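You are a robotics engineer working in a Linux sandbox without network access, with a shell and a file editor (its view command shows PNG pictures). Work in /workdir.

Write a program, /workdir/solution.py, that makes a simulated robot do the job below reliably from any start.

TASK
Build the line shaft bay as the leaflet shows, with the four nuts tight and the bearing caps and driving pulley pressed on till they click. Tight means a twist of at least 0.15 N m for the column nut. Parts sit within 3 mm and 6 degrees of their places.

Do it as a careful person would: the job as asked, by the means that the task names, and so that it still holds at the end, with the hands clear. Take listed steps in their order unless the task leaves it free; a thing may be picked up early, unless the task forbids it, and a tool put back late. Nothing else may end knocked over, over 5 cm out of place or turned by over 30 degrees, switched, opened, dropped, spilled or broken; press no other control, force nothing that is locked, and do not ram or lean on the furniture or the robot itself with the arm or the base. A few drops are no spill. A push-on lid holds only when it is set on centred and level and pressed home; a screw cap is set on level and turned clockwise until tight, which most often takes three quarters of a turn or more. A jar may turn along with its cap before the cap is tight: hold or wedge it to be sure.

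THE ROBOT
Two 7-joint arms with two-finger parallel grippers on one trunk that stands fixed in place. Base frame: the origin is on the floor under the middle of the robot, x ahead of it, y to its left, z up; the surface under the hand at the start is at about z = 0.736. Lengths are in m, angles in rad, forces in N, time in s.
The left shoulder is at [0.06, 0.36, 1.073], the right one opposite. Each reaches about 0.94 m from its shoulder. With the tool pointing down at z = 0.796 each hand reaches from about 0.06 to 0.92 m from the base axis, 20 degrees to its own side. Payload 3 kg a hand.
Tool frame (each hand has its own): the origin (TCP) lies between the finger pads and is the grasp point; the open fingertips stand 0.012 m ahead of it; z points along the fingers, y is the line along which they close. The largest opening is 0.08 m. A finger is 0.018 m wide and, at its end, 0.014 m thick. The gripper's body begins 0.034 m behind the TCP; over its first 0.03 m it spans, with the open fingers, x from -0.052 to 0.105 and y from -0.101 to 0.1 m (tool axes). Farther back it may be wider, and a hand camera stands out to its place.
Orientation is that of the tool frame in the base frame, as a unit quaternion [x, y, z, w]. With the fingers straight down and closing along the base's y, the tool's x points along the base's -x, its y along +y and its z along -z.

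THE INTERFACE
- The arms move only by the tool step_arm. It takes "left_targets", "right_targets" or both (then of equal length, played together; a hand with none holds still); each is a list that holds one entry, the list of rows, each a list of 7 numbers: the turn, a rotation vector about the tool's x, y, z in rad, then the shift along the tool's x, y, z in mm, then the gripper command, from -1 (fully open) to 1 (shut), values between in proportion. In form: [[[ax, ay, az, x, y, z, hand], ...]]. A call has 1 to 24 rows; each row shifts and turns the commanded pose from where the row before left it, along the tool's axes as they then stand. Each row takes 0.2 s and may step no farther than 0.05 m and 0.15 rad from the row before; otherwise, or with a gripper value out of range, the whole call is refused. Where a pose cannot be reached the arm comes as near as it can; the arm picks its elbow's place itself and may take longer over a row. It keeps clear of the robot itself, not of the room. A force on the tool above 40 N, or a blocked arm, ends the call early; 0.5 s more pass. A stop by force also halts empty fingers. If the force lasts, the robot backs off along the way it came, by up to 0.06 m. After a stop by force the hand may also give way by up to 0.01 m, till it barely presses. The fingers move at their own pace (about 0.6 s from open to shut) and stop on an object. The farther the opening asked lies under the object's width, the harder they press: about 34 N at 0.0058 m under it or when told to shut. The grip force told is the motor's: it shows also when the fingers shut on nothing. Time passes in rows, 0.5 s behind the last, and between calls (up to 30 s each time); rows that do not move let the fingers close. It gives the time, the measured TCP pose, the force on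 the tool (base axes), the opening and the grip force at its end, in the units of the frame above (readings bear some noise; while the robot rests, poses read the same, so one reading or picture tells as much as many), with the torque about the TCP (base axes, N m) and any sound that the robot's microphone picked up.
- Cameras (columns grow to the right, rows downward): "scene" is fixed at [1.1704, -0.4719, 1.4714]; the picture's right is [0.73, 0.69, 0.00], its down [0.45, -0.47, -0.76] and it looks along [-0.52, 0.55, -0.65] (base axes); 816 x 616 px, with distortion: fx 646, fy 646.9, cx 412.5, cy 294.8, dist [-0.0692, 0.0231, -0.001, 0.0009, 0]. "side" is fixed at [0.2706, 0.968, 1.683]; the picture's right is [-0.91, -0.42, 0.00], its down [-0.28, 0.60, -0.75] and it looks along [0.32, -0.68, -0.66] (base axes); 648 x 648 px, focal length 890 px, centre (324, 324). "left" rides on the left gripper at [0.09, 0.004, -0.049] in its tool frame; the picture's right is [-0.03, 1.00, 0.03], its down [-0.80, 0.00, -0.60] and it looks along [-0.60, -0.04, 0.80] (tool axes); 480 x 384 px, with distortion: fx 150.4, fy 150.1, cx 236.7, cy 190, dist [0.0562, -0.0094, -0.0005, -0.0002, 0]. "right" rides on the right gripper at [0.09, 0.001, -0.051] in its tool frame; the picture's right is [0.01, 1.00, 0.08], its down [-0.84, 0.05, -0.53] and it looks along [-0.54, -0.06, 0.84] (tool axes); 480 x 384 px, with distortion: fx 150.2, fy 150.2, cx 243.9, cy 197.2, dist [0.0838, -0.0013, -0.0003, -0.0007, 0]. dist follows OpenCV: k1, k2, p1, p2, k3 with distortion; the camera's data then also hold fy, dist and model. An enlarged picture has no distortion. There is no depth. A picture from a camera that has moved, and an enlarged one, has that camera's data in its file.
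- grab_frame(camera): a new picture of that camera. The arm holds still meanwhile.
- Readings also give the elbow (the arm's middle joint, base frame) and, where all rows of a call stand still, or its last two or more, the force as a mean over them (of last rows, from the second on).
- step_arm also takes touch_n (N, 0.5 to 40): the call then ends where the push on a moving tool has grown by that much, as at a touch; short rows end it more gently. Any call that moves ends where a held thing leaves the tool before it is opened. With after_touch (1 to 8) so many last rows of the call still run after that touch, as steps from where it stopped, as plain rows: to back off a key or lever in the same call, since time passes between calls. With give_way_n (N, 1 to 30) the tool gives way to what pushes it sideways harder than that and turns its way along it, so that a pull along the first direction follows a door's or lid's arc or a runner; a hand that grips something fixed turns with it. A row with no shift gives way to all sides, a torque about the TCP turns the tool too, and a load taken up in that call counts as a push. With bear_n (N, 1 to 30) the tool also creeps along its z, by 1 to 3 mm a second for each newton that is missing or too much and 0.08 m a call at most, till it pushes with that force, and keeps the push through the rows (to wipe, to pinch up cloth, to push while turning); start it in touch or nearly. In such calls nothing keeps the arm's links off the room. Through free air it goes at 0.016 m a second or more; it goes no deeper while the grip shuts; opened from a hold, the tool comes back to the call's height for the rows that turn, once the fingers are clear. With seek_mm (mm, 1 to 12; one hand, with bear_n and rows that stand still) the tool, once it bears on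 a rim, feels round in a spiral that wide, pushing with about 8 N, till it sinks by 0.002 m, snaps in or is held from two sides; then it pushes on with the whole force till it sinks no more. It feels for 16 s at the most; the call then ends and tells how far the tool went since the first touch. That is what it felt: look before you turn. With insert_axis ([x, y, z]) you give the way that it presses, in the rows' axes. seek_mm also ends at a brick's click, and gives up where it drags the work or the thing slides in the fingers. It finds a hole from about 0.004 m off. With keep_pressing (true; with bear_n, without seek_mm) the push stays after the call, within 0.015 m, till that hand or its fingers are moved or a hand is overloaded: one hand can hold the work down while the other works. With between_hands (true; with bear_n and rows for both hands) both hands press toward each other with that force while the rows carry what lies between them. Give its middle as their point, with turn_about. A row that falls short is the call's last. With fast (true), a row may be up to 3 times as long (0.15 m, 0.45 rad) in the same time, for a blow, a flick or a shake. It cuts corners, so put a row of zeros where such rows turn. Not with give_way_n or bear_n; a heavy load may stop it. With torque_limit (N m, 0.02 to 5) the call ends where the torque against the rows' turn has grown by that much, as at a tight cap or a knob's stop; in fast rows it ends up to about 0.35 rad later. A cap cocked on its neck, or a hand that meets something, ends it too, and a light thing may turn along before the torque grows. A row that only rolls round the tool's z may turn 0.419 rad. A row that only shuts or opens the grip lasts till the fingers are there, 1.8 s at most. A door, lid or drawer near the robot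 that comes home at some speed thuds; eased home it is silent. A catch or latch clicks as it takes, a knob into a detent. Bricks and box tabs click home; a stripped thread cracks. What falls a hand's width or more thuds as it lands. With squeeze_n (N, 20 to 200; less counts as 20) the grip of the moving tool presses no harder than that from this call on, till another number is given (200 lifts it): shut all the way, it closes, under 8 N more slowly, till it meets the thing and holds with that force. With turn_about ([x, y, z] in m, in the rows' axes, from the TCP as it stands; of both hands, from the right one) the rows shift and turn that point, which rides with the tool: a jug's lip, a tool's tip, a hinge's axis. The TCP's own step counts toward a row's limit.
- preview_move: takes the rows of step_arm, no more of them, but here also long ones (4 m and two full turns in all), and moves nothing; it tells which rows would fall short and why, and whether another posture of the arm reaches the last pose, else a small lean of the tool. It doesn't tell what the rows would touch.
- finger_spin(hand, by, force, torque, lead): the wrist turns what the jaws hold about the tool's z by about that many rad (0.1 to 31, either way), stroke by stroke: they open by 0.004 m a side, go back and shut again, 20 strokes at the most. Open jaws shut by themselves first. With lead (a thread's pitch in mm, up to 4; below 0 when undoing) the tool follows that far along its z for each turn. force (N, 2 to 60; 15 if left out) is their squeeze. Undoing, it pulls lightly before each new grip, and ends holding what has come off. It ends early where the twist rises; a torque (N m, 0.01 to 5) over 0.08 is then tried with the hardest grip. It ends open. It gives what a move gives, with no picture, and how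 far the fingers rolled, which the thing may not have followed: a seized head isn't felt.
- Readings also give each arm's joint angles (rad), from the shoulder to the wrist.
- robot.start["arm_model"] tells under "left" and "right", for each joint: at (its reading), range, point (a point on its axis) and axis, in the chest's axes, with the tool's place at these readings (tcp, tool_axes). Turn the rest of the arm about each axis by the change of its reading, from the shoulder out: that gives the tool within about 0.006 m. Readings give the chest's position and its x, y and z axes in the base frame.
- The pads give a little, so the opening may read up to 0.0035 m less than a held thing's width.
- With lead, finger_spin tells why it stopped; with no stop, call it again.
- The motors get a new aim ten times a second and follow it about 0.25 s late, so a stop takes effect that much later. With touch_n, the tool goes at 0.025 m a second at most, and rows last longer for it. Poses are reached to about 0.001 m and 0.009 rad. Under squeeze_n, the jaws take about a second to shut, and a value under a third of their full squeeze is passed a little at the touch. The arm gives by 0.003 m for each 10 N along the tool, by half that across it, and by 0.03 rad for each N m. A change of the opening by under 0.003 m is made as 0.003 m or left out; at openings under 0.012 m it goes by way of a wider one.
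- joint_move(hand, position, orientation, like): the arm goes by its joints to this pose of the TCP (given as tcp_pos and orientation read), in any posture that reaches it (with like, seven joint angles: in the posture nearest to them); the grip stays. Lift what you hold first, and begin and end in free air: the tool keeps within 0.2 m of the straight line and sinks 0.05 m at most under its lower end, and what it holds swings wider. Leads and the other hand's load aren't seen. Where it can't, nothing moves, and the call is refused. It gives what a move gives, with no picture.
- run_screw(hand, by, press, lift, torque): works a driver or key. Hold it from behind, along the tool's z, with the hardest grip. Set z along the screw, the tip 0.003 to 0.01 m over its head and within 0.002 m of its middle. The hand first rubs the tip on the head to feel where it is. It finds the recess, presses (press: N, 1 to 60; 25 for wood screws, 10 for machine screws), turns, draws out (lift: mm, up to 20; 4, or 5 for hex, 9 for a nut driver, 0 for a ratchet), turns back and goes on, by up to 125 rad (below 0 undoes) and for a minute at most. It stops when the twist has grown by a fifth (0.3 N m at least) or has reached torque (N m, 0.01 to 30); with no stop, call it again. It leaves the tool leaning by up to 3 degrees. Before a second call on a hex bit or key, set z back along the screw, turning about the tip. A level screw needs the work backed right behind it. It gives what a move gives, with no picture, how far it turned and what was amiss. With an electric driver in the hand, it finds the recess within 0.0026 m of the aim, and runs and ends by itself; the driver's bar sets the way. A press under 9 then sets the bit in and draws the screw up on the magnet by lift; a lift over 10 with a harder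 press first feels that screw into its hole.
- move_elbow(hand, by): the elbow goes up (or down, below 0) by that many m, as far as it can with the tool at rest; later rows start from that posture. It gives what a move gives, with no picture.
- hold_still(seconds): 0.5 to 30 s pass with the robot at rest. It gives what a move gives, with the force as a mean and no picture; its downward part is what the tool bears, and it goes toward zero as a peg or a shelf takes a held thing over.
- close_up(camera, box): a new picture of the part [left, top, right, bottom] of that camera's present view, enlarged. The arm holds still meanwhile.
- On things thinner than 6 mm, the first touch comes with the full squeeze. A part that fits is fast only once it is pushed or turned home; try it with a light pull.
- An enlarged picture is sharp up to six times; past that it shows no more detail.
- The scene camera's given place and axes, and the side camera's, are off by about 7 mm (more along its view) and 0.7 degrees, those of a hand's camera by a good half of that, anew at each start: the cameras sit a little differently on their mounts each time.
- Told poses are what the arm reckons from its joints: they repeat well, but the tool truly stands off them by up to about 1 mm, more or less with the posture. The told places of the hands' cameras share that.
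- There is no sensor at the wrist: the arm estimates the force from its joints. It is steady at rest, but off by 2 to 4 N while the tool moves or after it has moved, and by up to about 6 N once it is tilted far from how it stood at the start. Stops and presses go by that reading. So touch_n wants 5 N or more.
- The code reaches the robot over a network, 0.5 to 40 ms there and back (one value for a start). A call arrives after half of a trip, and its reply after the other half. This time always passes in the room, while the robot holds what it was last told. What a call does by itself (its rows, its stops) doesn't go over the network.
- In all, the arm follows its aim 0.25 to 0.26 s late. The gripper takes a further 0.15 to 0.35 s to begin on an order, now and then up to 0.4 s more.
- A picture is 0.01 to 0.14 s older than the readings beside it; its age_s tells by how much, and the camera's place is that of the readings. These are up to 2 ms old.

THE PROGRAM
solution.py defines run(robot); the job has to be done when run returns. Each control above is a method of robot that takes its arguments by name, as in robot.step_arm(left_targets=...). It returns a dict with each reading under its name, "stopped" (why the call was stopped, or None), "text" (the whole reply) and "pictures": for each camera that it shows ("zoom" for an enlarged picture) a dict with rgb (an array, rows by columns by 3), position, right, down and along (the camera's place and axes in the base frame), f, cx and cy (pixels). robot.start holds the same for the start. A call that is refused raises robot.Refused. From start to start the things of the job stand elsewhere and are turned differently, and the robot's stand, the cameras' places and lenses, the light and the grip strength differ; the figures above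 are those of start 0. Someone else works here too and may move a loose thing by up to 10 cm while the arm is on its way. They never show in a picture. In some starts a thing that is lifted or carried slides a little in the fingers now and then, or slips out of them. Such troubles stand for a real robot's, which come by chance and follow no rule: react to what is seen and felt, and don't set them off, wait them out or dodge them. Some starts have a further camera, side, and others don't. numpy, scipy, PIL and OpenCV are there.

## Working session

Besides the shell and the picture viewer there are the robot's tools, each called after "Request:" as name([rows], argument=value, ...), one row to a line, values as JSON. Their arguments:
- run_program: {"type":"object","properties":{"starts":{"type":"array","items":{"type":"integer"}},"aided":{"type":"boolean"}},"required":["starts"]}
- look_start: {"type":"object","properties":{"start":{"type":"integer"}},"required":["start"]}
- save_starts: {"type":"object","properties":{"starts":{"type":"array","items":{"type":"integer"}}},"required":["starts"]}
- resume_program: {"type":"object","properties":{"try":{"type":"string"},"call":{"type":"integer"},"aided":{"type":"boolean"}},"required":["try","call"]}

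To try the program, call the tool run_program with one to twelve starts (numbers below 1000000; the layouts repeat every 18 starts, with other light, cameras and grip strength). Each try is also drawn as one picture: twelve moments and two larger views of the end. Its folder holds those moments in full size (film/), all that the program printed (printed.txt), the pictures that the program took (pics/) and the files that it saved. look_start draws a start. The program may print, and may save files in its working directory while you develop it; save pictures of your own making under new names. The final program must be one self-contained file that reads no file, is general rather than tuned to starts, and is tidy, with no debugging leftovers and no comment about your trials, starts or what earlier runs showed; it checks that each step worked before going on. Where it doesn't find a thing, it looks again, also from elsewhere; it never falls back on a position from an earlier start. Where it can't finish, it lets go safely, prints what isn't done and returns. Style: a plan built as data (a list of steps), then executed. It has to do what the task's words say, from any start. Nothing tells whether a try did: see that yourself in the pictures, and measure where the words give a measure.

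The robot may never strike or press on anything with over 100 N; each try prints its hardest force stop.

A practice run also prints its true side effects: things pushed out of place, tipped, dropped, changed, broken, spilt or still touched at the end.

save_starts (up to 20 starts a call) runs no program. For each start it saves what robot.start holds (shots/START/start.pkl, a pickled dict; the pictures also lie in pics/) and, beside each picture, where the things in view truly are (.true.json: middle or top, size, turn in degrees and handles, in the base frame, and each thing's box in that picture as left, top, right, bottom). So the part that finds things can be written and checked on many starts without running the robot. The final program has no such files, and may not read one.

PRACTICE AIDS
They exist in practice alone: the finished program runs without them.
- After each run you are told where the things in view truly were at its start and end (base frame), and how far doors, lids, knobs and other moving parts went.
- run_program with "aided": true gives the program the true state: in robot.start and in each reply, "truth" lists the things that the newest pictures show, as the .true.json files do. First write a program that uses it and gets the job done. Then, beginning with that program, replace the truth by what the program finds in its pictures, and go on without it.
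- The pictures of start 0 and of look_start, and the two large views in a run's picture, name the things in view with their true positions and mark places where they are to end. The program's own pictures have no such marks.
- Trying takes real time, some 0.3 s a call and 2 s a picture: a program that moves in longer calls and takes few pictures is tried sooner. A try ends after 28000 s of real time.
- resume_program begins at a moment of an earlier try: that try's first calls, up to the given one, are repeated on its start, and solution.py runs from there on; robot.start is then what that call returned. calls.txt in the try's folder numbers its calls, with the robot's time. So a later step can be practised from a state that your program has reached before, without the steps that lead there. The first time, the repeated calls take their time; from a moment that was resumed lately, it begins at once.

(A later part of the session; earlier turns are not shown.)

Request:
run_program(starts=[15,1,2,4,6,7,8,9])

```text
start 15: the program ran to its end; ended at 1444 s after 1084 calls; force stops 1, the hardest at 40 N; side effects: none; picture: runs/030_start15/film.png
truly, at the start (base frame, m): bay floor middle [0.717, -0.124, 0.758], turned -109.0 degrees; bay column middle [0.812, 0.088, 0.81], turned -62.0 degrees; bay column middle [0.907, 0.127, 0.81], turned -136.0 degrees; bay column middle [0.819, -0.327, 0.81], turned -88.0 degrees; bay column middle [0.84, -0.404, 0.81], turned -113.0 degrees; bay girder middle [0.776, 0.18, 0.754], turned -82.0 degrees; shaft bearing middle [0.824, 0.008, 0.757], turned -109.0 degrees; bay girder middle [0.67, 0.295, 0.754], turned -145.0 degrees; shaft bearing middle [0.764, 0.058, 0.757], turned -81.0 degrees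; line shaft middle [0.669, -0.456, 0.776], turned 151.0 degrees; column nut middle [0.557, -0.091, 0.751], turned -82.0 degrees; column nut middle [0.686, 0.075, 0.751], turned -117.0 degrees; column nut middle [0.582, -0.057, 0.751], turned -73.0 degrees; column nut middle [0.612, -0.282, 0.751], turned -118.0 degrees; bearing cap middle [0.612, -0.001, 0.755], turned -103.0 degrees; bearing cap middle [0.637, 0.044, 0.755], turned -76.0 degrees
truly, at the end (base frame, m): bay floor middle [0.717, -0.124, 0.758], turned -109.0 degrees; bay column middle [0.793, -0.071, 0.83], turned -110.0 degrees; bay column middle [0.641, -0.178, 0.83], turned 160.0 degrees; bay column middle [0.745, -0.213, 0.83], turned 71.0 degrees; bay column middle [0.689, -0.036, 0.83], turned -20.0 degrees; bay girder middle [0.742, -0.054, 0.879], turned -108.0 degrees; shaft bearing middle [0.742, -0.054, 0.898], turned 71.0 degrees; bay girder middle [0.693, -0.196, 0.879], turned 72.0 degrees; shaft bearing middle [0.693, -0.196, 0.898], turned 71.0 degrees; line shaft middle [0.713, -0.138, 0.901], turned 161.0 degrees; column nut middle [0.641, -0.178, 0.892], turned -135.0 degrees; column nut middle [0.689, -0.036, 0.892], turned -141.0 degrees; column nut middle [0.793, -0.071, 0.892], turned -111.0 degrees; column nut middle [0.745, -0.213, 0.892], turned 175.0 degrees; bearing cap middle [0.693, -0.196, 0.918], turned -110.0 degrees; bearing cap middle [0.742, -0.054, 0.918], turned -109.0 degrees
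154 making room: the left arm was stopped: stopped in row 3 (left hand): the force on the tool passed its limit at 40 N (the readings are from after the stop); the commanded pose is now the measured one
686 left bearing: the bearing is not where it was
calls 1084 real 1462

start 1: the program ran to its end; ended at 1838 s after 1319 calls; force stops 0; side effects: none; picture: runs/030_start1/film.png
truly, at the start (base frame, m): bay floor middle [0.807, -0.135, 0.753], turned -106.0 degrees; bay column middle [0.818, 0.034, 0.805], turned -53.0 degrees; bay column middle [0.893, 0.085, 0.805], turned -89.0 degrees; bay column middle [0.788, -0.302, 0.805], turned -71.0 degrees; bay column middle [0.892, -0.383, 0.805], turned -109.0 degrees; bay girder middle [0.77, 0.234, 0.749], turned -99.0 degrees; shaft bearing middle [0.571, 0.089, 0.753], turned 80.0 degrees; bay girder middle [0.778, 0.319, 0.749], turned -111.0 degrees; shaft bearing middle [0.719, 0.115, 0.753], turned 52.0 degrees; line shaft middle [0.711, -0.425, 0.771], turned 172.0 degrees; column nut middle [0.633, -0.122, 0.746], turned -104.0 degrees; column nut middle [0.673, -0.032, 0.746], turned -66.0 degrees; column nut middle [0.561, -0.047, 0.746], turned -101.0 degrees; column nut middle [0.612, -0.238, 0.746], turned -118.0 degrees; bearing cap middle [0.661, 0.099, 0.75], turned -80.0 degrees; bearing cap middle [0.806, 0.148, 0.75], turned -94.0 degrees
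truly, at the end (base frame, m): bay floor middle [0.807, -0.135, 0.753], turned -106.0 degrees; bay column middle [0.881, -0.078, 0.825], turned -107.0 degrees; bay column middle [0.733, -0.191, 0.825], turned -108.0 degrees; bay column middle [0.838, -0.222, 0.825], turned -17.0 degrees; bay column middle [0.775, -0.047, 0.825], turned -18.0 degrees; bay girder middle [0.828, -0.063, 0.874], turned 75.0 degrees; shaft bearing middle [0.786, -0.208, 0.894], turned 73.0 degrees; bay girder middle [0.786, -0.208, 0.874], turned 74.0 degrees; shaft bearing middle [0.828, -0.063, 0.894], turned 74.0 degrees; line shaft middle [0.803, -0.149, 0.896], turned 164.0 degrees; column nut middle [0.881, -0.078, 0.887], turned -2.0 degrees; column nut middle [0.838, -0.222, 0.887], turned -94.0 degrees; column nut middle [0.775, -0.047, 0.887], turned -120.0 degrees; column nut middle [0.733, -0.191, 0.887], turned -140.0 degrees; bearing cap middle [0.828, -0.063, 0.914], turned -106.0 degrees; bearing cap middle [0.786, -0.208, 0.914], turned 74.0 degrees
580 far right nut: the nut slipped out of the fingers
1130 driving pulley: the pulley is not where it was
1189 driving pulley: the pulley is not where it was
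1221 driving pulley: the fingers missed the pulley
1279 driving pulley: the pulley is not where it was
1284 driving pulley: joint_move was refused: it found no way there; nothing moved
1284 FAILED 17
1289 clear: joint_move was refused: it found no way there; nothing moved
1295 clear: joint_move was refused: it found no way there; nothing moved
1301 clear: joint_move was refused: it found no way there; nothing moved
1307 clear: joint_move was refused: it found no way there; nothing moved
1313 clear: joint_move was refused: it found no way there; nothing moved
calls 1313 real 1781

start 2: the program ran to its end; ended at 1132 s after 738 calls; force stops 0; side effects: none; picture: runs/030_start2/film.png
truly, at the start (base frame, m): bay floor middle [0.79, 0.14, 0.751], turned -73.0 degrees; bay column middle [0.73, 0.358, 0.803], turned -37.0 degrees; bay column middle [0.842, 0.407, 0.803], turned -58.0 degrees; bay column middle [0.882, 0.002, 0.803], turned -105.0 degrees; bay column middle [0.93, -0.096, 0.803], turned -65.0 degrees; bay girder middle [0.602, 0.428, 0.747], turned -97.0 degrees; shaft bearing middle [0.663, 0.36, 0.751], turned -80.0 degrees; bay girder middle [0.586, 0.562, 0.747], turned -77.0 degrees; shaft bearing middle [0.513, 0.34, 0.751], turned 85.0 degrees; line shaft middle [0.826, -0.127, 0.769], turned -175.0 degrees; column nut middle [0.624, 0.146, 0.744], turned -66.0 degrees; column nut middle [0.622, 0.235, 0.744], turned -77.0 degrees; column nut middle [0.614, 0.01, 0.744], turned -94.0 degrees; column nut middle [0.682, 0.033, 0.744], turned -36.0 degrees; bearing cap middle [0.588, 0.345, 0.748], turned -65.0 degrees; bearing cap middle [0.713, 0.457, 0.748], turned 138.0 degrees
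truly, at the end (base frame, m): bay floor middle [0.79, 0.14, 0.751], turned -73.0 degrees; bay column middle [0.82, 0.228, 0.823], turned -74.0 degrees; bay column middle [0.866, 0.085, 0.823], turned 16.0 degrees; bay column middle [0.716, 0.195, 0.823], turned -74.0 degrees; bay column middle [0.761, 0.052, 0.823], turned -74.0 degrees; bay girder middle [0.769, 0.211, 0.872], turned -72.0 degrees; shaft bearing middle [0.769, 0.212, 0.892], turned -73.0 degrees; bay girder middle [0.814, 0.069, 0.872], turned -72.0 degrees; shaft bearing middle [0.513, 0.34, 0.751], turned 85.0 degrees; line shaft middle [0.826, -0.127, 0.769], turned -175.0 degrees; column nut middle [0.76, 0.052, 0.885], turned -126.0 degrees; column nut middle [0.82, 0.228, 0.885], turned -90.0 degrees; column nut middle [0.716, 0.195, 0.885], turned -92.0 degrees; column nut middle [0.866, 0.085, 0.885], turned -49.0 degrees; bearing cap middle [0.588, 0.345, 0.748], turned -65.0 degrees; bearing cap middle [0.713, 0.457, 0.748], turned 138.0 degrees
735 right bearing: no hand can bring a bearing to its place
736 right bearing: no hand can bring a bearing to its place
736 right bearing: no hand can bring a bearing to its place
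736 right bearing: no hand can bring a bearing to its place
736 right bearing: no hand can bring a bearing to its place
736 FAILED 13
calls 738 real 1181

start 4: the program ran to its end; ended at 1929 s after 1290 calls; force stops 0; side effects: none; picture: runs/030_start4/film.png
truly, at the start (base frame, m): bay floor middle [0.784, 0.012, 0.761], turned -76.0 degrees; bay column middle [0.858, 0.271, 0.813], turned -77.0 degrees; bay column middle [0.88, 0.359, 0.813], turned -48.0 degrees; bay column middle [0.853, -0.135, 0.813], turned -65.0 degrees; bay column middle [0.958, -0.219, 0.813], turned -68.0 degrees; bay girder middle [0.663, 0.397, 0.758], turned -47.0 degrees; shaft bearing middle [0.779, 0.269, 0.761], turned -87.0 degrees; bay girder middle [0.617, 0.471, 0.758], turned -62.0 degrees; shaft bearing middle [0.773, 0.216, 0.761], turned -94.0 degrees; line shaft middle [0.76, -0.291, 0.779], turned -162.0 degrees; column nut middle [0.639, 0.055, 0.754], turned -74.0 degrees; column nut middle [0.576, 0.111, 0.754], turned -61.0 degrees; column nut middle [0.625, -0.019, 0.754], turned -67.0 degrees; column nut middle [0.66, -0.063, 0.754], turned -41.0 degrees; bearing cap middle [0.585, 0.237, 0.758], turned -57.0 degrees; bearing cap middle [0.69, 0.188, 0.758], turned -67.0 degrees
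truly, at the end (base frame, m): bay floor middle [0.784, 0.012, 0.761], turned -76.0 degrees; bay column middle [0.819, 0.098, 0.833], turned -76.0 degrees; bay column middle [0.713, 0.071, 0.833], turned -77.0 degrees; bay column middle [0.856, -0.047, 0.833], turned -77.0 degrees; bay column middle [0.75, -0.075, 0.833], turned -77.0 degrees; bay girder middle [0.766, 0.084, 0.883], turned -75.0 degrees; shaft bearing middle [0.804, -0.061, 0.902], turned -75.0 degrees; bay girder middle [0.804, -0.061, 0.883], turned 105.0 degrees; shaft bearing middle [0.766, 0.084, 0.902], turned -75.0 degrees; line shaft middle [0.788, -0.002, 0.904], turned -166.0 degrees; column nut middle [0.75, -0.075, 0.895], turned -106.0 degrees; column nut middle [0.819, 0.098, 0.895], turned -66.0 degrees; column nut middle [0.713, 0.071, 0.895], turned -52.0 degrees; column nut middle [0.856, -0.047, 0.895], turned -72.0 degrees; bearing cap middle [0.804, -0.061, 0.922], turned -76.0 degrees; bearing cap middle [0.766, 0.084, 0.922], turned -76.0 degrees
414 far left nut: the nut does not go into its seat
451 far left nut: the nut does not go into its seat
766 near right nut: the nut is not where it was
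calls 1290 real 2083

start 6: the program ran to its end; ended at 1603 s after 1155 calls; force stops 0; side effects: none; picture: runs/030_start6/film.png
truly, at the start (base frame, m): bay floor middle [0.751, -0.05, 0.759], turned -85.0 degrees; bay column middle [0.83, 0.154, 0.811], turned -123.0 degrees; bay column middle [0.881, 0.275, 0.811], turned -138.0 degrees; bay column middle [0.913, -0.196, 0.811], turned -66.0 degrees; bay column middle [0.831, -0.217, 0.811], turned -70.0 degrees; bay girder middle [0.703, 0.312, 0.756], turned -85.0 degrees; shaft bearing middle [0.69, 0.176, 0.759], turned -89.0 degrees; bay girder middle [0.735, 0.447, 0.756], turned -69.0 degrees; shaft bearing middle [0.825, 0.197, 0.759], turned -94.0 degrees; line shaft middle [0.746, -0.325, 0.777], turned 165.0 degrees; column nut middle [0.558, 0.013, 0.752], turned -113.0 degrees; column nut middle [0.567, 0.086, 0.752], turned -84.0 degrees; column nut middle [0.566, -0.05, 0.752], turned -54.0 degrees; column nut middle [0.584, -0.159, 0.752], turned -92.0 degrees; bearing cap middle [0.725, 0.251, 0.756], turned -88.0 degrees; bearing cap middle [0.564, 0.227, 0.756], turned -99.0 degrees
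truly, at the end (base frame, m): bay floor middle [0.751, -0.05, 0.759], turned -85.0 degrees; bay column middle [0.799, 0.03, 0.831], turned -86.0 degrees; bay column middle [0.689, 0.019, 0.831], turned -176.0 degrees; bay column middle [0.703, -0.13, 0.831], turned 4.0 degrees; bay column middle [0.812, -0.12, 0.831], turned -86.0 degrees; bay girder middle [0.745, 0.024, 0.881], turned -84.0 degrees; shaft bearing middle [0.744, 0.024, 0.9], turned -84.0 degrees; bay girder middle [0.759, -0.125, 0.881], turned 96.0 degrees; shaft bearing middle [0.759, -0.126, 0.9], turned 96.0 degrees; line shaft middle [0.752, -0.064, 0.902], turned -175.0 degrees; column nut middle [0.689, 0.019, 0.893], turned -139.0 degrees; column nut middle [0.798, 0.03, 0.893], turned -95.0 degrees; column nut middle [0.812, -0.12, 0.893], turned -83.0 degrees; column nut middle [0.703, -0.13, 0.893], turned -136.0 degrees; bearing cap middle [0.744, 0.024, 0.92], turned -84.0 degrees; bearing cap middle [0.759, -0.126, 0.92], turned -84.0 degrees
997 driving pulley: the seat of the pulley is not to be seen
1095 driving pulley: the pulley is not to be seen in its seat
1113 driving pulley: the pulley is not to be seen in its seat
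1130 driving pulley: the pulley is not to be seen in its seat
1148 driving pulley: the pulley is not to be seen in its seat
1148 FAILED 17
calls 1155 real 1599

start 7: the program ran to its end; ended at 1505 s after 1121 calls; force stops 0; side effects: none; picture: runs/030_start7/film.png
truly, at the start (base frame, m): bay floor middle [0.733, -0.265, 0.749], turned -114.0 degrees; bay column middle [0.842, -0.059, 0.801], turned -87.0 degrees; bay column middle [0.91, 0.048, 0.801], turned -74.0 degrees; bay column middle [0.798, -0.475, 0.801], turned -92.0 degrees; bay column middle [0.868, -0.503, 0.801], turned -84.0 degrees; bay girder middle [0.785, 0.088, 0.746], turned -101.0 degrees; shaft bearing middle [0.697, -0.046, 0.749], turned -129.0 degrees; bay girder middle [0.875, 0.215, 0.746], turned -96.0 degrees; shaft bearing middle [0.762, -0.022, 0.749], turned -113.0 degrees; line shaft middle [0.629, -0.583, 0.767], turned 155.0 degrees; column nut middle [0.567, -0.143, 0.742], turned -116.0 degrees; column nut middle [0.588, -0.089, 0.742], turned -92.0 degrees; column nut middle [0.551, -0.186, 0.742], turned -119.0 degrees; column nut middle [0.578, -0.282, 0.742], turned -75.0 degrees; bearing cap middle [0.724, 0.042, 0.746], turned -81.0 degrees; bearing cap middle [0.662, 0.014, 0.746], turned -74.0 degrees
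truly, at the end (base frame, m): bay floor middle [0.733, -0.265, 0.749], turned -114.0 degrees; bay column middle [0.713, -0.174, 0.821], turned -25.0 degrees; bay column middle [0.653, -0.312, 0.821], turned -115.0 degrees; bay column middle [0.814, -0.218, 0.821], turned -25.0 degrees; bay column middle [0.754, -0.356, 0.821], turned -115.0 degrees; bay girder middle [0.763, -0.196, 0.871], turned 67.0 degrees; shaft bearing middle [0.763, -0.196, 0.89], turned -114.0 degrees; bay girder middle [0.704, -0.334, 0.871], turned 67.0 degrees; shaft bearing middle [0.704, -0.335, 0.89], turned -113.0 degrees; line shaft middle [0.728, -0.279, 0.892], turned 157.0 degrees; column nut middle [0.814, -0.218, 0.883], turned -141.0 degrees; column nut middle [0.713, -0.174, 0.883], turned -116.0 degrees; column nut middle [0.754, -0.356, 0.883], turned -159.0 degrees; column nut middle [0.653, -0.312, 0.883], turned -70.0 degrees; bearing cap middle [0.704, -0.335, 0.91], turned -113.0 degrees; bearing cap middle [0.763, -0.196, 0.91], turned -114.0 degrees
932 driving pulley: the seat of the pulley is not to be seen
981 driving pulley: the seat of the pulley is not to be seen
1051 driving pulley: the seat of the pulley is not to be seen
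1094 driving pulley: the pulley slipped out of the fingers
1117 driving pulley: no hand can bring a pulley to its place
1117 FAILED 17
calls 1121 real 1534

start 8: the program ran to its end; ended at 1298 s after 921 calls; force stops 0; side effects: none; picture: runs/030_start8/film.png
truly, at the start (base frame, m): bay floor middle [0.774, 0.131, 0.757], turned -81.0 degrees; bay column middle [0.741, 0.316, 0.809], turned -87.0 degrees; bay column middle [0.757, 0.387, 0.809], turned -57.0 degrees; bay column middle [0.889, -0.038, 0.809], turned -114.0 degrees; bay column middle [0.883, -0.124, 0.809], turned -109.0 degrees; bay girder middle [0.547, 0.427, 0.753], turned -76.0 degrees; shaft bearing middle [0.67, 0.347, 0.757], turned -76.0 degrees; bay girder middle [0.514, 0.522, 0.753], turned -67.0 degrees; shaft bearing middle [0.559, 0.159, 0.757], turned 95.0 degrees; line shaft middle [0.809, -0.161, 0.775], turned -176.0 degrees; column nut middle [0.643, 0.125, 0.75], turned -68.0 degrees; column nut middle [0.599, 0.216, 0.75], turned -97.0 degrees; column nut middle [0.606, 0.072, 0.75], turned -76.0 degrees; column nut middle [0.586, -0.023, 0.75], turned -47.0 degrees; bearing cap middle [0.708, 0.458, 0.754], turned 66.0 degrees; bearing cap middle [0.596, 0.393, 0.754], turned -61.0 degrees
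truly, at the end (base frame, m): bay floor middle [0.774, 0.131, 0.757], turned -81.0 degrees; bay column middle [0.839, 0.066, 0.829], turned -82.0 degrees; bay column middle [0.817, 0.214, 0.829], turned 7.0 degrees; bay column middle [0.731, 0.049, 0.829], turned -83.0 degrees; bay column middle [0.708, 0.197, 0.829], turned -83.0 degrees; bay girder middle [0.763, 0.205, 0.878], turned -81.0 degrees; shaft bearing middle [0.763, 0.205, 0.898], turned -82.0 degrees; bay girder middle [0.786, 0.057, 0.878], turned -81.0 degrees; shaft bearing middle [0.786, 0.057, 0.898], turned 99.0 degrees; line shaft middle [0.777, 0.118, 0.9], turned -171.0 degrees; column nut middle [0.731, 0.049, 0.891], turned -121.0 degrees; column nut middle [0.817, 0.214, 0.891], turned -120.0 degrees; column nut middle [0.839, 0.066, 0.891], turned -106.0 degrees; column nut middle [0.708, 0.197, 0.891], turned -40.0 degrees; bearing cap middle [0.786, 0.057, 0.918], turned -81.0 degrees; bearing cap middle [0.763, 0.205, 0.918], turned -81.0 degrees
calls 921 real 1355

start 9: the program ran to its end; ended at 1383 s after 1071 calls; force stops 0; side effects: none; picture: runs/030_start9/film.png
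truly, at the start (base frame, m): bay floor middle [0.738, -0.06, 0.748], turned -80.0 degrees; bay column middle [0.819, 0.11, 0.799], turned -87.0 degrees; bay column middle [0.807, 0.188, 0.799], turned -65.0 degrees; bay column middle [0.798, -0.269, 0.799], turned -58.0 degrees; bay column middle [0.919, -0.358, 0.799], turned -84.0 degrees; bay girder middle [0.74, 0.282, 0.744], turned -102.0 degrees; shaft bearing middle [0.737, 0.154, 0.747], turned 68.0 degrees; bay girder middle [0.771, 0.384, 0.744], turned -79.0 degrees; shaft bearing middle [0.702, 0.244, 0.747], turned -101.0 degrees; line shaft middle [0.703, -0.392, 0.765], turned -171.0 degrees; column nut middle [0.594, -0.001, 0.741], turned -86.0 degrees; column nut middle [0.593, 0.049, 0.741], turned -94.0 degrees; column nut middle [0.627, -0.22, 0.741], turned -67.0 degrees; column nut middle [0.562, -0.188, 0.741], turned -66.0 degrees; bearing cap middle [0.691, 0.113, 0.744], turned 79.0 degrees; bearing cap middle [0.624, 0.084, 0.744], turned -127.0 degrees
truly, at the end (base frame, m): bay floor middle [0.738, -0.06, 0.748], turned -80.0 degrees; bay column middle [0.671, 0.004, 0.819], turned -82.0 degrees; bay column middle [0.779, 0.023, 0.819], turned -82.0 degrees; bay column middle [0.805, -0.125, 0.819], turned -81.0 degrees; bay column middle [0.697, -0.144, 0.819], turned -82.0 degrees; bay girder middle [0.726, 0.013, 0.869], turned -80.0 degrees; shaft bearing middle [0.727, 0.013, 0.888], turned 100.0 degrees; bay girder middle [0.752, -0.135, 0.869], turned 100.0 degrees; shaft bearing middle [0.752, -0.135, 0.888], turned 100.0 degrees; line shaft middle [0.741, -0.073, 0.89], turned -170.0 degrees; column nut middle [0.697, -0.144, 0.881], turned -99.0 degrees; column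 nut middle [0.779, 0.023, 0.881], turned -136.0 degrees; column nut middle [0.805, -0.125, 0.881], turned 27.0 degrees; column nut middle [0.671, 0.004, 0.881], turned -78.0 degrees; bearing cap middle [0.727, 0.013, 0.908], turned 100.0 degrees; bearing cap middle [0.752, -0.135, 0.908], turned -80.0 degrees
calls 1071 real 1420
```

```bash
cd /workdir && for s in 15 1 4 6 7 8 9; do echo == $s; awk '/== saved 17/{f=1} f' runs/030_start$s/log.txt | grep -E "saved|sight_seat|TAKE|!!|snap" | sed 's/<_run[a-z_<]*//; s/  */ /g;s/sight_seat<sight_end<//' | cut -c1-130; done
```

```text
== 15
== saved 17 call 902 real 1196
#907 t1252 hold l look<sight_seat<sight_end p[759.6 9.6 975.6] F[-2.7 2.3 -1.2] M-0.20 g39.7/0 stops so far: 1, the hardest at 40 
 fit318 touch_end SHAFT met 0.84 len 65 x [0.26 2.45 0.75 0. 0. 0. ]
#910 t1255 hold l look<sight_seat<sight_end p[690.1 22.8 943.8] F[-0.5 0. -1.6] M-0.06 g39.7/0 stops so far: 1, the hardest at 40 
 fit319 touch_end SHAFT met 0.80 len 106 x [0.3 2.44 0.8 0. 0. 0. ]
 TAKE pulley 0 right w52 cost7 [ 527. -357. 778.] yaw53 tilt0 roll-53 bend[15. 0.] slack330 -> [ 673. -251. 906.] yaw71 tilt0 roll
#929 t1277 hold r look<sight_seat<sight_end p[ 667.8 -265.1 970.3] F[ 0.4 -0.7 -2.1] M0.06 g50.7/37 stops so far: 1, the hardest a
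 fit325 slide_on SHAFT met 0.69 len 20 x [-0.06 1.43 0.03 0. 0. 0. ]
#932 t1280 hold r look<sight_seat<sight_end p[ 604.8 -232.4 938.8] F[ 0.5 -2.7 -1.5] M0.09 g50.7/37 stops so far: 1, the hardest a
 fit326 slide_on SHAFT met 0.73 len 116 x [-0.08 1.32 -0.6 0. 0. 0. ]
 TAKE pulley 0 right w52 cost5 [ 681. -228. 906.] yaw71 tilt0 roll-59 bend[46. 0.] slack172 -> [ 656. -348. 774.] yaw0 tilt0 roll1
#1012 t1363 hold l look<sight_seat<sight_end p[759.4 10.1 974.3] F[ 0. 0.3 -2.7] M-0.13 g0.0/28 stops so far: 1, the hardest at 40
 fit340 touch_end SHAFT met 0.73 len 44 x [1.25 2.01 0.8 0. 0. 0. ]
#1015 t1366 hold l look<sight_seat<sight_end p[689.7 22.6 944.5] F[-0.8 0.5 -0.6] M-0.15 g0.0/29 stops so far: 1, the hardest at 4
 fit341 touch_end SHAFT met 0.70 len 107 x [1.61 1.76 0.94 0. 0. 0. ]
 TAKE pulley 1 right w52 cost11 [ 656. -348. 774.] yaw180 tilt0 roll-179 bend[28. 0.] slack203 -> [ 673. -251. 906.] yaw71 tilt0 r
#1036 t1394 hold r look<sight_seat<sight_end p[ 668.3 -265.5 972.1] F[-0.1 -2. -1.9] M0.00 g50.7/37 stops so far: 1, the hardest a
 fit347 slide_on SHAFT met 0.71 len 26 x [ 0.87 -0.05 -0.23 0. 0. 0. ]
#1039 t1396 hold r look<sight_seat<sight_end p[ 605.5 -233.6 940.2] F[ 1.1 -1.3 -2.1] M0.09 g50.7/37 stops so far: 1, the hardest 
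 fit348 slide_on SHAFT met 0.73 len 120 x [ 1.1 0.24 -0.54 0. 0. 0. ]
#1074 t1427 step l squeeze<press_on p[748.9 -29.8 910.4] F[ 2.9 14.9 1.4] M-0.29 g0.0/29 heard: snap | stops so far: 1, the hardes
== 1
== saved 17 call 1001 real 1414
#1006 t1434 hold l look<sight_seat<sight_end p[843.3 3.4 966.7] F[ 1.2 1.1 -2.6] M-0.12 g39.7/0 
 fit314 touch_end SHAFT met 0.84 len 63 x [2.49 0.26 0.59 0. 0. 0. ]
#1009 t1437 hold l look<sight_seat<sight_end p[772.7 13. 938.2] F[ 1.8 0.5 -0.6] M-0.07 g39.7/0 
 fit315 touch_end SHAFT met 0.80 len 121 x [2.71 0.29 0.38 0. 0. 0. ]
 TAKE pulley 0 right w52 cost10 [ 555. -297. 772.] yaw117 tilt0 roll-109 bend[18. 0.] slack298 -> [ 769. -262. 900.] yaw74 tilt0 r
#1029 t1460 hold r look<sight_seat<sight_end p[ 765.9 -276.8 964.2] F[-0.8 0.1 -1.4] M0.01 g50.8/35 
 fit321 slide_on SHAFT met 0.77 len 14 x [ 0.66 0.76 -0.15 0. 0. 0. ]
#1032 t1463 hold r look<sight_seat<sight_end p[ 701. -247.6 934.4] F[-0.4 -0.1 -0.3] M0.07 g50.8/36 
 fit322 slide_on SHAFT met 0.77 len 79 x [ 0.67 0.74 -0.21 0. 0. 0. ]
 TAKE pulley 0 right w52 cost6 [ 777. -238. 900.] yaw74 tilt0 roll-64 bend[56. 0.] slack80 -> [ 664. -268. 769.] yaw0 tilt0 roll9 
#1118 t1552 hold l look<sight_seat<sight_end p[843.4 2.7 968.3] F[ 2.8 0.3 -1.1] M0.06 g0.0/28 
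 fit336 touch_end SHAFT met 0.57 len 57 x [0.81 0.18 0.44 0. 0. 0. ]
#1121 t1555 hold l look<sight_seat<sight_end p[772.3 14.1 938. ] F[2.6 0.7 0. ] M-0.04 g0.0/28 
 fit337 touch_end SHAFT met 0.81 len 99 x [2.89 0.08 0.7 0. 0. 0. ]
 TAKE pulley 1 right w52 cost16 [ 664. -269. 768.] yaw180 tilt10 roll-174 bend[27. 10.] slack191 -> [ 769. -262. 900.] yaw74 tilt0
!! driving pulley: the pulley is not where it was
#1147 t1606 hold l look<sight_seat<sight_end p[843. 3.3 967.5] F[ 0.9 2.8 -1.4] M-0.08 g8.1/0 
 fit347 touch_end SHAFT met 0.57 len 52 x [0.4 0.12 0.3 0. 0. 0. ]
#1150 t1608 hold l look<sight_seat<sight_end p[772.7 13.4 937.7] F[ 1.4 0.9 -2. ] M-0.02 g8.1/0 
 fit348 touch_end SHAFT met 0.50 len 101 x [ 0.54 -0.02 0.87 0. 0. 0. ]
 TAKE pulley 1 right w52 cost45 [ 664. -232. 771.] yaw180 tilt22 roll-169 bend[-3. 5.] slack238 -> [556. -0. 771.] yaw150 tilt20 r
 TAKE pulley 1 right w52 cost12 [556. -0. 769.] yaw150 tilt0 roll-114 bend[30. 0.] slack186 -> [ 769. -262. 900.] yaw74 tilt0 roll
!! driving pulley: the pulley is not where it was
#1201 t1702 hold l look<sight_seat<sight_end p[841.7 3. 967.8] F[ 0.2 0.5 -0.5] M0.03 g80.0/0 
 fit361 touch_end SHAFT met 0.63 len 85 x [0.02 0.29 0.97 0. 0. 0. ]
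#1204 t1704 hold l look<sight_seat<sight_end p[773.3 13.2 937.6] F[ 1.3 0.8 -0.9] M0.06 g80.0/0 
 fit362 touch_end SHAFT met 0.84 len 154 x [2.69 0.31 0.52 0. 0. 0. ]
 TAKE pulley 2 right w52 cost45 [ 585. -130. 754.] yaw-174 tilt20 roll-164 bend[53. 5.] slack154 -> [ 567. -114. 769.] yaw60 tilt5
!! driving pulley: the fingers missed the pulley
#1241 t1761 hold l look<sight_seat<sight_end p[843.9 2.5 968.4] F[ 1.5 1. -1. ] M0.00 g8.1/0 
 fit370 touch_end SHAFT met 0.46 len 56 x [-0.12 0.18 0.11 0. 0. 0. ]
#1244 t1764 hold l look<sight_seat<sight_end p[771.9 13.8 937.3] F[ 1.6 0.5 -0.3] M0.09 g8.1/0 
 fit371 touch_end SHAFT met 0.84 len 101 x [3.11 0.13 0.11 0. 0. 0. ]
 TAKE pulley 2 left w52 cost44 [ 583. -128. 754.] yaw-113 tilt20 roll-75 bend[31. 19.] slack99 -> [565. -66. 769.] yaw-120 tilt57 
 TAKE pulley 0 right w52 cost7 [571. -70. 773.] yaw61 tilt0 roll-31 bend[27. 0.] slack211 -> [ 769. -262. 900.] yaw74 tilt0 roll-6
!! driving pulley: the pulley is not where it was
!! driving pulley: joint_move was refused: it found no way there; nothing moved
!! FAILED 17
!! clear: joint_move was refused: it found no way there; nothing moved
!! clear: joint_move was refused: it found no way there; nothing moved
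!! clear: joint_move was refused: it found no way there; nothing moved
!! clear: joint_move was refused: it found no way there; nothing moved
!! clear: joint_move was refused: it found no way there; nothing moved
== 4
== saved 17 call 1102 real 1754
#1108 t1732 hold l look<sight_seat<sight_end p[750. 148.7 978.2] F[-0.8 1.3 2.8] M0.07 g0.0/22 
 fit335 touch_end SHAFT met 0.84 len 41 x [0.19 0.81 0.17 0. 0. 0. ]
#1111 t1734 hold l look<sight_seat<sight_end p[683.6 121.6 947.8] F[-0.6 0.3 0.7] M0.05 g0.0/22 
 fit336 touch_end SHAFT met 0.85 len 96 x [ 0.51 0.84 -0.19 0. 0. 0. ]
 TAKE pulley 0 right w52 cost13 [ 657. -240. 782.] yaw73 tilt0 roll-62 bend[31. 0.] slack191 -> [ 816. -118. 909.] yaw104 tilt10 r
#1130 t1758 hold r look<sight_seat<sight_end p[ 820.3 -133.6 974. ] F[ 1.9 -1.4 -2.9] M0.46 g50.8/28 
 fit342 slide_on SHAFT met 0.68 len 34 x [ 0.46 1.77 -0.08 0. 0. 0. ]
#1133 t1760 hold r look<sight_seat<sight_end p[ 749.7 -140.8 944.4] F[ 1.6 -1.3 -2.6] M0.38 g50.8/28 
 fit343 slide_on SHAFT met 0.74 len 118 x [ 0.54 1.75 -0.34 0. 0. 0. ]
 TAKE pulley 0 right w52 cost12 [810. -94. 909.] yaw104 tilt10 roll-84 bend[52. 1.] slack45 -> [ 816. -224. 778.] yaw0 tilt0 roll1
#1212 t1844 hold l look<sight_seat<sight_end p[749.3 148.7 977.9] F[-0.6 -0.1 1. ] M-0.04 g0.0/22 
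 fit357 touch_end SHAFT met 0.76 len 41 x [1.14 0.7 0.46 0. 0. 0. ]
#1215 t1846 hold l look<sight_seat<sight_end p[683.7 122.2 948.4] F[0.1 0.1 0.7] M0.10 g0.0/21 
 fit358 touch_end SHAFT met 0.78 len 99 x [ 1.93 0.69 -0.27 0. 0. 0. ]
 TAKE pulley 1 right w52 cost16 [ 816. -224. 778.] yaw180 tilt0 roll-170 bend[55. 0.] slack33 -> [ 816. -118. 909.] yaw104 tilt10 
#1235 t1873 hold r look<sight_seat<sight_end p[ 820.5 -132.4 974. ] F[ 1.3 -2. -3.6] M0.44 g50.8/29 
 fit364 slide_on SHAFT met 0.73 len 35 x [ 0.84 0.72 -0.2 0. 0. 0. ]
#1238 t1876 hold r look<sight_seat<sight_end p[ 749. -141. 944.9] F[-0.3 -0.9 -1.6] M0.37 g50.8/28 
 fit365 slide_on SHAFT met 0.69 len 123 x [ 1.31 0.69 -0.69 0. 0. 0. ]
#1279 t1912 step l squeeze<press_on p[762.6 107.5 913.1] F[-9.2 22.1 4.2] M-0.10 g0.0/22 heard: snap | R p[ 817.1 -116.6 909.9] F[
== 6
== saved 17 call 862 real 1227
#868 t1264 hold l look<sight_seat<sight_end p[736.8 90.9 977.3] F[2. 2.1 1. ] M-0.26 g0.0/29 
 fit285 touch_end SHAFT met 0.91 len 40 x [0.09 2.53 0.16 0. 0. 0. ]
#871 t1267 hold l look<sight_seat<sight_end p[666.9 73.1 946. ] F[ 0.3 -0.1 1.7] M-0.18 g0.0/30 
 fit286 touch_end SHAFT met 0.76 len 97 x [0.01 2.56 0.15 0. 0. 0. ]
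 TAKE pulley 0 right w52 cost8 [ 622. -252. 779.] yaw83 tilt0 roll-72 bend[26. 0.] slack227 -> [ 762. -184. 907.] yaw95 tilt0 roll
#890 t1289 hold r look<sight_seat<sight_end p[ 763.6 -197.2 971.6] F[ 0.6 0.4 -1.3] M-0.16 g50.7/38 
 fit292 slide_on SHAFT met 0.97 len 2 x [-0.43 0.01 0.1 0. 0. 0. ]
#893 t1291 hold r look<sight_seat<sight_end p[ 692.3 -195.3 940.6] F[ 0.3 0. -0.2] M-0.12 g50.7/38 
 fit293 slide_on SHAFT met 0.79 len 66 x [ 0.14 1.69 -0.22 0. 0. 0. ]
 TAKE pulley 0 right w52 cost7 [ 759. -159. 907.] yaw95 tilt0 roll-79 bend[57. 0.] slack78 -> [588. -60. 775.] yaw30 tilt0 roll-0 
#972 t1374 hold l look<sight_seat<sight_end p[736.9 89.6 976.3] F[-1.5 1.4 3.1] M-0.11 g0.0/29 
 fit307 touch_end SHAFT met 0.88 len 41 x [-0.91 2.54 -0.08 0. 0. 0. ]
#975 t1376 hold l look<sight_seat<sight_end p[667. 74.4 945.9] F[1.1 2.8 2.5] M-0.10 g0.0/29 
 fit308 touch_end SHAFT met 0.78 len 99 x [-0.62 2.55 -0.47 0. 0. 0. ]
 TAKE pulley 1 right w52 cost30 [589. -61. 777.] yaw-150 tilt14 roll-183 bend[15. 10.] slack221 -> [ 762. -184. 908.] yaw95 tilt10
#996 t1404 hold r look<sight_seat<sight_end p[586.2 -59.2 964.1] F[ 1.1 0.4 -1.4] M0.07 g51.2/38 
 fit314 slide_on SHAFT met 0.00 len 0 x [0. 0. 0. 0. 0. 0.]
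!! driving pulley: the seat of the pulley is not to be seen
#1021 t1444 hold l look<sight_seat<sight_end p[736.8 92.3 975.9] F[-1.2 0.7 2.6] M0.06 g80.0/0 
 fit319 touch_end SHAFT met 0.90 len 62 x [-0.08 0.82 0.08 0. 0. 0. ]
#1024 t1446 hold l look<sight_seat<sight_end p[669.3 74.8 945.4] F[1.1 2.5 3.3] M-0.01 g80.0/0 
 fit320 touch_end SHAFT met 0.88 len 87 x [-0.19 0.84 0.15 0. 0. 0. ]
 TAKE pulley 1 right w52 cost28 [586. -58. 776.] yaw-150 tilt10 roll-180 bend[14. 0.] slack224 -> [ 764. -182. 908.] yaw96 tilt10 
#1045 t1474 hold r look<sight_seat<sight_end p[590.1 -61.3 973.2] F[ 0.6 0.3 -0.7] M-0.17 g50.6/38 
 fit326 slide_on SHAFT met 0.69 len 31 x [ 0.04 -1.27 -0.07 0. 0. 0. ]
#1048 t1476 hold r look<sight_seat<sight_end p[590.1 -61.3 973.1] F[ 0.6 0.4 -0.7] M-0.20 g50.6/38 
 fit327 slide_on SHAFT met 0.70 len 60 x [ 0.92 -1.19 -0.25 0. 0. 0. ]
!! driving pulley: the pulley is not to be seen in its seat
#1103 t1527 hold l look<sight_seat<sight_end p[737.8 91.3 975.6] F[-0.2 1.6 1.7] M-0.23 g8.0/0 
 fit335 touch_end SHAFT met 0.90 len 44 x [0.53 0.69 0.3 0. 0. 0. ]
#1106 t1530 hold l look<sight_seat<sight_end p[669.2 74.6 946.1] F[0.3 1.9 3. ] M0.21 g8.0/0 
 fit336 touch_end SHAFT met 0.88 len 93 x [ 1.28 0.66 -0.41 0. 0. 0. ]
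!! driving pulley: the pulley is not to be seen in its seat
#1120 t1551 hold l look<sight_seat<sight_end p[737.5 91.7 976.5] F[0.8 0.6 3. ] M-0.02 g8.0/0 
 fit343 touch_end SHAFT met 0.87 len 44 x [0.75 0.57 0.38 0. 0. 0. ]
#1123 t1554 hold l look<sight_seat<sight_end p[669.3 74.5 945.6] F[0.9 0. 3. ] M-0.09 g8.0/0 
 fit344 touch_end SHAFT met 0.87 len 92 x [ 1.36 0.57 -0.29 0. 0. 0. ]
!! driving pulley: the pulley is not to be seen in its seat
#1137 t1576 hold l look<sight_seat<sight_end p[737.3 91.5 976.3] F[0.7 0.5 2.2] M-0.02 g8.0/0 
 fit351 touch_end SHAFT met 0.86 len 44 x [0.58 0.65 0.32 0. 0. 0. ]
#1140 t1578 hold l look<sight_seat<sight_end p[669.3 75.1 946.3] F[-0.1 2.9 1.3] M-0.12 g8.0/0 
 fit352 touch_end SHAFT met 0.73 len 94 x [ 1.3 0.63 -0.42 0. 0. 0. ]
!! driving pulley: the pulley is not to be seen in its seat
!! FAILED 17
== 7
== saved 17 call 904 real 1179
#909 t1200 hold l look<sight_seat<sight_end p[ 788.4 -133. 959.3] F[-2.5 0.3 1.4] M0.29 g30.7/0 
 fit306 touch_end SHAFT met 0.54 len 124 x [2.19 0.31 0.16 0. 0. 0. ]
#912 t1203 hold l look<sight_seat<sight_end p[ 720.6 -111.3 929.8] F[-1.5 -1. 2.4] M0.19 g30.7/0 
 fit307 touch_end SHAFT met 0.52 len 257 x [2.24 1.14 0.17 0. 0. 0. ]
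 TAKE pulley 0 right w52 cost7 [ 504. -416. 769.] yaw55 tilt0 roll-62 bend[12. 0.] slack347 -> [ 679. -387. 897.] yaw66 tilt0 roll
#931 t1224 hold r look<sight_seat<sight_end p[ 673.7 -399.1 961.6] F[-0.2 0.8 -1.6] M0.07 g50.8/31 
 fit313 slide_on SHAFT met 0.26 len 14 x [ 0.76 0.7 -0.17 0. 0. 0. ]
!! driving pulley: the seat of the pulley is not to be seen
#955 t1262 hold l look<sight_seat<sight_end p[ 788.4 -130.5 960.5] F[-2.7 -1.4 1.4] M0.09 g80.0/0 
 fit318 touch_end SHAFT met 0.46 len 128 x [1.1 0.63 1.05 0. 0. 0. ]
#958 t1265 hold l look<sight_seat<sight_end p[ 721.2 -111.4 928.5] F[-2.5 0.5 2. ] M0.15 g80.0/0 
 fit319 touch_end SHAFT met 0.46 len 257 x [2.33 0.83 0.45 0. 0. 0. ]
 TAKE pulley 0 right w52 cost7 [ 505. -416. 769.] yaw56 tilt0 roll-63 bend[13. 0.] slack346 -> [ 679. -386. 897.] yaw66 tilt0 roll
#980 t1288 hold r look<sight_seat<sight_end p[ 672.5 -400.3 961.5] F[ 0.2 0.8 -0.5] M0.19 g50.8/30 
 fit325 slide_on SHAFT met 0.19 len 12 x [ 0.28 -0.35 -0.07 0. 0. 0. ]
!! driving pulley: the seat of the pulley is not to be seen
#1027 t1353 hold l look<sight_seat<sight_end p[ 788.3 -131.2 959.9] F[-1.8 -0.5 2.3] M0.22 g80.0/0 
 fit336 touch_end SHAFT met 0.58 len 121 x [2.17 1.37 0.25 0. 0. 0. ]
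#1030 t1355 hold l look<sight_seat<sight_end p[ 720.9 -111.9 929.3] F[-1.8 -1. 1.3] M0.36 g80.0/0 
 fit337 touch_end SHAFT met 0.61 len 262 x [2.08 1.51 0.27 0. 0. 0. ]
 TAKE pulley 0 right w52 cost7 [ 502. -414. 769.] yaw56 tilt0 roll-62 bend[12. 0.] slack349 -> [ 679. -387. 897.] yaw66 tilt0 roll
#1050 t1377 hold r look<sight_seat<sight_end p[ 672.3 -401.5 961.4] F[ 1.2 0.6 -2.1] M-0.03 g50.5/29 
 fit343 slide_on SHAFT met 0.27 len 11 x [ 0.11 -0.37 -0.03 0. 0. 0. ]
!! driving pulley: the seat of the pulley is not to be seen
#1074 t1417 hold l look<sight_seat<sight_end p[ 788.5 -131.5 959.8] F[-2. 0.2 1.1] M0.34 g80.0/0 
 fit348 touch_end SHAFT met 0.55 len 122 x [2.16 1.08 0.5 0. 0. 0. ]
#1077 t1420 hold l look<sight_seat<sight_end p[ 720.5 -111.9 929.3] F[-2.2 -1.2 2.3] M0.25 g80.0/0 
 fit349 touch_end SHAFT met 0.59 len 258 x [2.3 1.21 0.42 0. 0. 0. ]
 TAKE pulley 0 right w52 cost7 [ 502. -413. 769.] yaw56 tilt0 roll-63 bend[12. 0.] slack350 -> [ 679. -387. 897.] yaw66 tilt0 roll
!! driving pulley: the pulley slipped out of the fingers
#1111 t1476 hold l look<sight_seat<sight_end p[ 789.4 -131. 959. ] F[-2.2 -0.8 1.3] M0.17 g8.1/0 
 fit361 touch_end SHAFT met 0.55 len 119 x [2.12 0.94 0.26 0. 0. 0. ]
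#1114 t1478 hold l look<sight_seat<sight_end p[ 720.6 -112.6 929.3] F[-1.1 -0.3 2.2] M0.16 g8.1/0 
 fit362 touch_end SHAFT met 0.58 len 254 x [1.59 1.03 0.47 0. 0. 0. ]
!! driving pulley: no hand can bring a pulley to its place
!! FAILED 17
== 8
== saved 17 call 846 real 1252
#849 t1220 hold l look<sight_seat<sight_end p[753.9 268.8 974.3] F[-0.7 -0.2 0.8] M0.00 g0.0/22 
 fit286 touch_end SHAFT met 0.83 len 45 x [-1.5 -0.14 -0.34 0. 0. 0. ]
#852 t1224 hold l look<sight_seat<sight_end p[686.3 251. 943.9] F[-1.1 0.1 0.4] M0.08 g0.0/23 
 fit287 touch_end SHAFT met 0.81 len 104 x [-0.29 -0.15 -1.48 0. 0. 0. ]
 TAKE pulley 0 right w52 cost20 [ 689. -196. 777.] yaw120 tilt0 roll-105 bend[35. 0.] slack151 -> [792. -2. 905.] yaw98 tilt20 rol
#872 t1248 hold r look<sight_seat<sight_end p[793.9 -15.6 968.3] F[ 1. 1.2 -1. ] M-0.08 g51.1/28 
 fit293 slide_on SHAFT met 0.65 len 36 x [ 0.74 1.56 -0.15 0. 0. 0. ]
#875 t1251 hold r look<sight_seat<sight_end p[724.2 -17.6 938.8] F[ 1.1 -0.1 0.9] M-0.05 g51.1/28 
 fit294 slide_on SHAFT met 0.75 len 131 x [ 0.75 1.6 -0.48 0. 0. 0. ]
#912 t1282 step l squeeze<press_on p[760.5 230.9 907.1] F[-5.5 16.6 4.5] M-0.07 g0.0/22 heard: snap | R p[796.5 1.5 905. ] F[ 2.2 
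== 9
== saved 17 call 889 real 1158
#894 t1193 hold l look<sight_seat<sight_end p[714.7 78.8 964.4] F[ 0. -0.1 -0.4] M0.05 g0.0/33 
 fit299 touch_end SHAFT met 0.87 len 47 x [-0.25 0.45 -0.01 0. 0. 0. ]
#897 t1195 hold l look<sight_seat<sight_end p[648.1 57.2 934.2] F[ 0.1 1.2 -0.6] M0.05 g0.0/34 
 fit300 touch_end SHAFT met 0.86 len 100 x [ 0.2 0.42 -0.54 0. 0. 0. ]
 TAKE pulley 0 right w52 cost9 [ 607. -284. 768.] yaw105 tilt0 roll-97 bend[23. 0.] slack245 -> [ 761. -192. 895.] yaw100 tilt0 ro
#916 t1218 hold r look<sight_seat<sight_end p[ 762.8 -207.2 960.7] F[ 0.5 1.7 -0.7] M-0.06 g50.7/43 
 fit306 slide_on SHAFT met 0.78 len 17 x [ 0.34 1.56 -0.05 0. 0. 0. ]
#919 t1221 hold r look<sight_seat<sight_end p[ 693.3 -207.1 929.5] F[-0.2 -0.1 2.8] M0.05 g50.7/43 
 fit307 slide_on SHAFT met 0.78 len 90 x [ 0.52 1.59 -0.1 0. 0. 0. ]
 TAKE pulley 0 right w52 cost7 [ 757. -168. 895.] yaw100 tilt0 roll-84 bend[55. 0.] slack84 -> [ 760. -296. 764.] yaw0 tilt0 roll5
#1000 t1306 hold l look<sight_seat<sight_end p[714.7 78.7 964.5] F[-0.4 0.3 0. ] M0.05 g0.0/34 
 fit321 touch_end SHAFT met 0.85 len 47 x [-0.5 -0.16 -0.12 0. 0. 0. ]
#1003 t1308 hold l look<sight_seat<sight_end p[647.2 56.5 934.7] F[ 1.2 1.4 -1.2] M-0.03 g0.0/34 
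 fit322 touch_end SHAFT met 0.82 len 99 x [ 0.31 -0.19 -0.97 0. 0. 0. ]
 TAKE pulley 1 right w52 cost12 [ 760. -296. 764.] yaw180 tilt0 roll-175 bend[42. 0.] slack96 -> [ 761. -192. 895.] yaw100 tilt0 r
#1023 t1334 hold r look<sight_seat<sight_end p[ 763.7 -207.7 959.9] F[0.7 0.4 3.3] M-0.04 g50.5/42 
 fit328 slide_on SHAFT met 0.77 len 16 x [-0.04 1.4 0.05 0. 0. 0. ]
#1026 t1336 hold r look<sight_seat<sight_end p[ 693.1 -209.3 930. ] F[-0.1 1.1 1.2] M0.26 g50.5/43 
 fit329 slide_on SHAFT met 0.78 len 89 x [-0.18 1.38 -0.35 0. 0. 0. ]
#1061 t1366 step l squeeze<press_on p[723.1 39. 897.7] F[-4.7 15.8 1.6] M-0.05 g0.0/33 heard: snap | R p[ 762.7 -189.2 895.6] F[ 2
```

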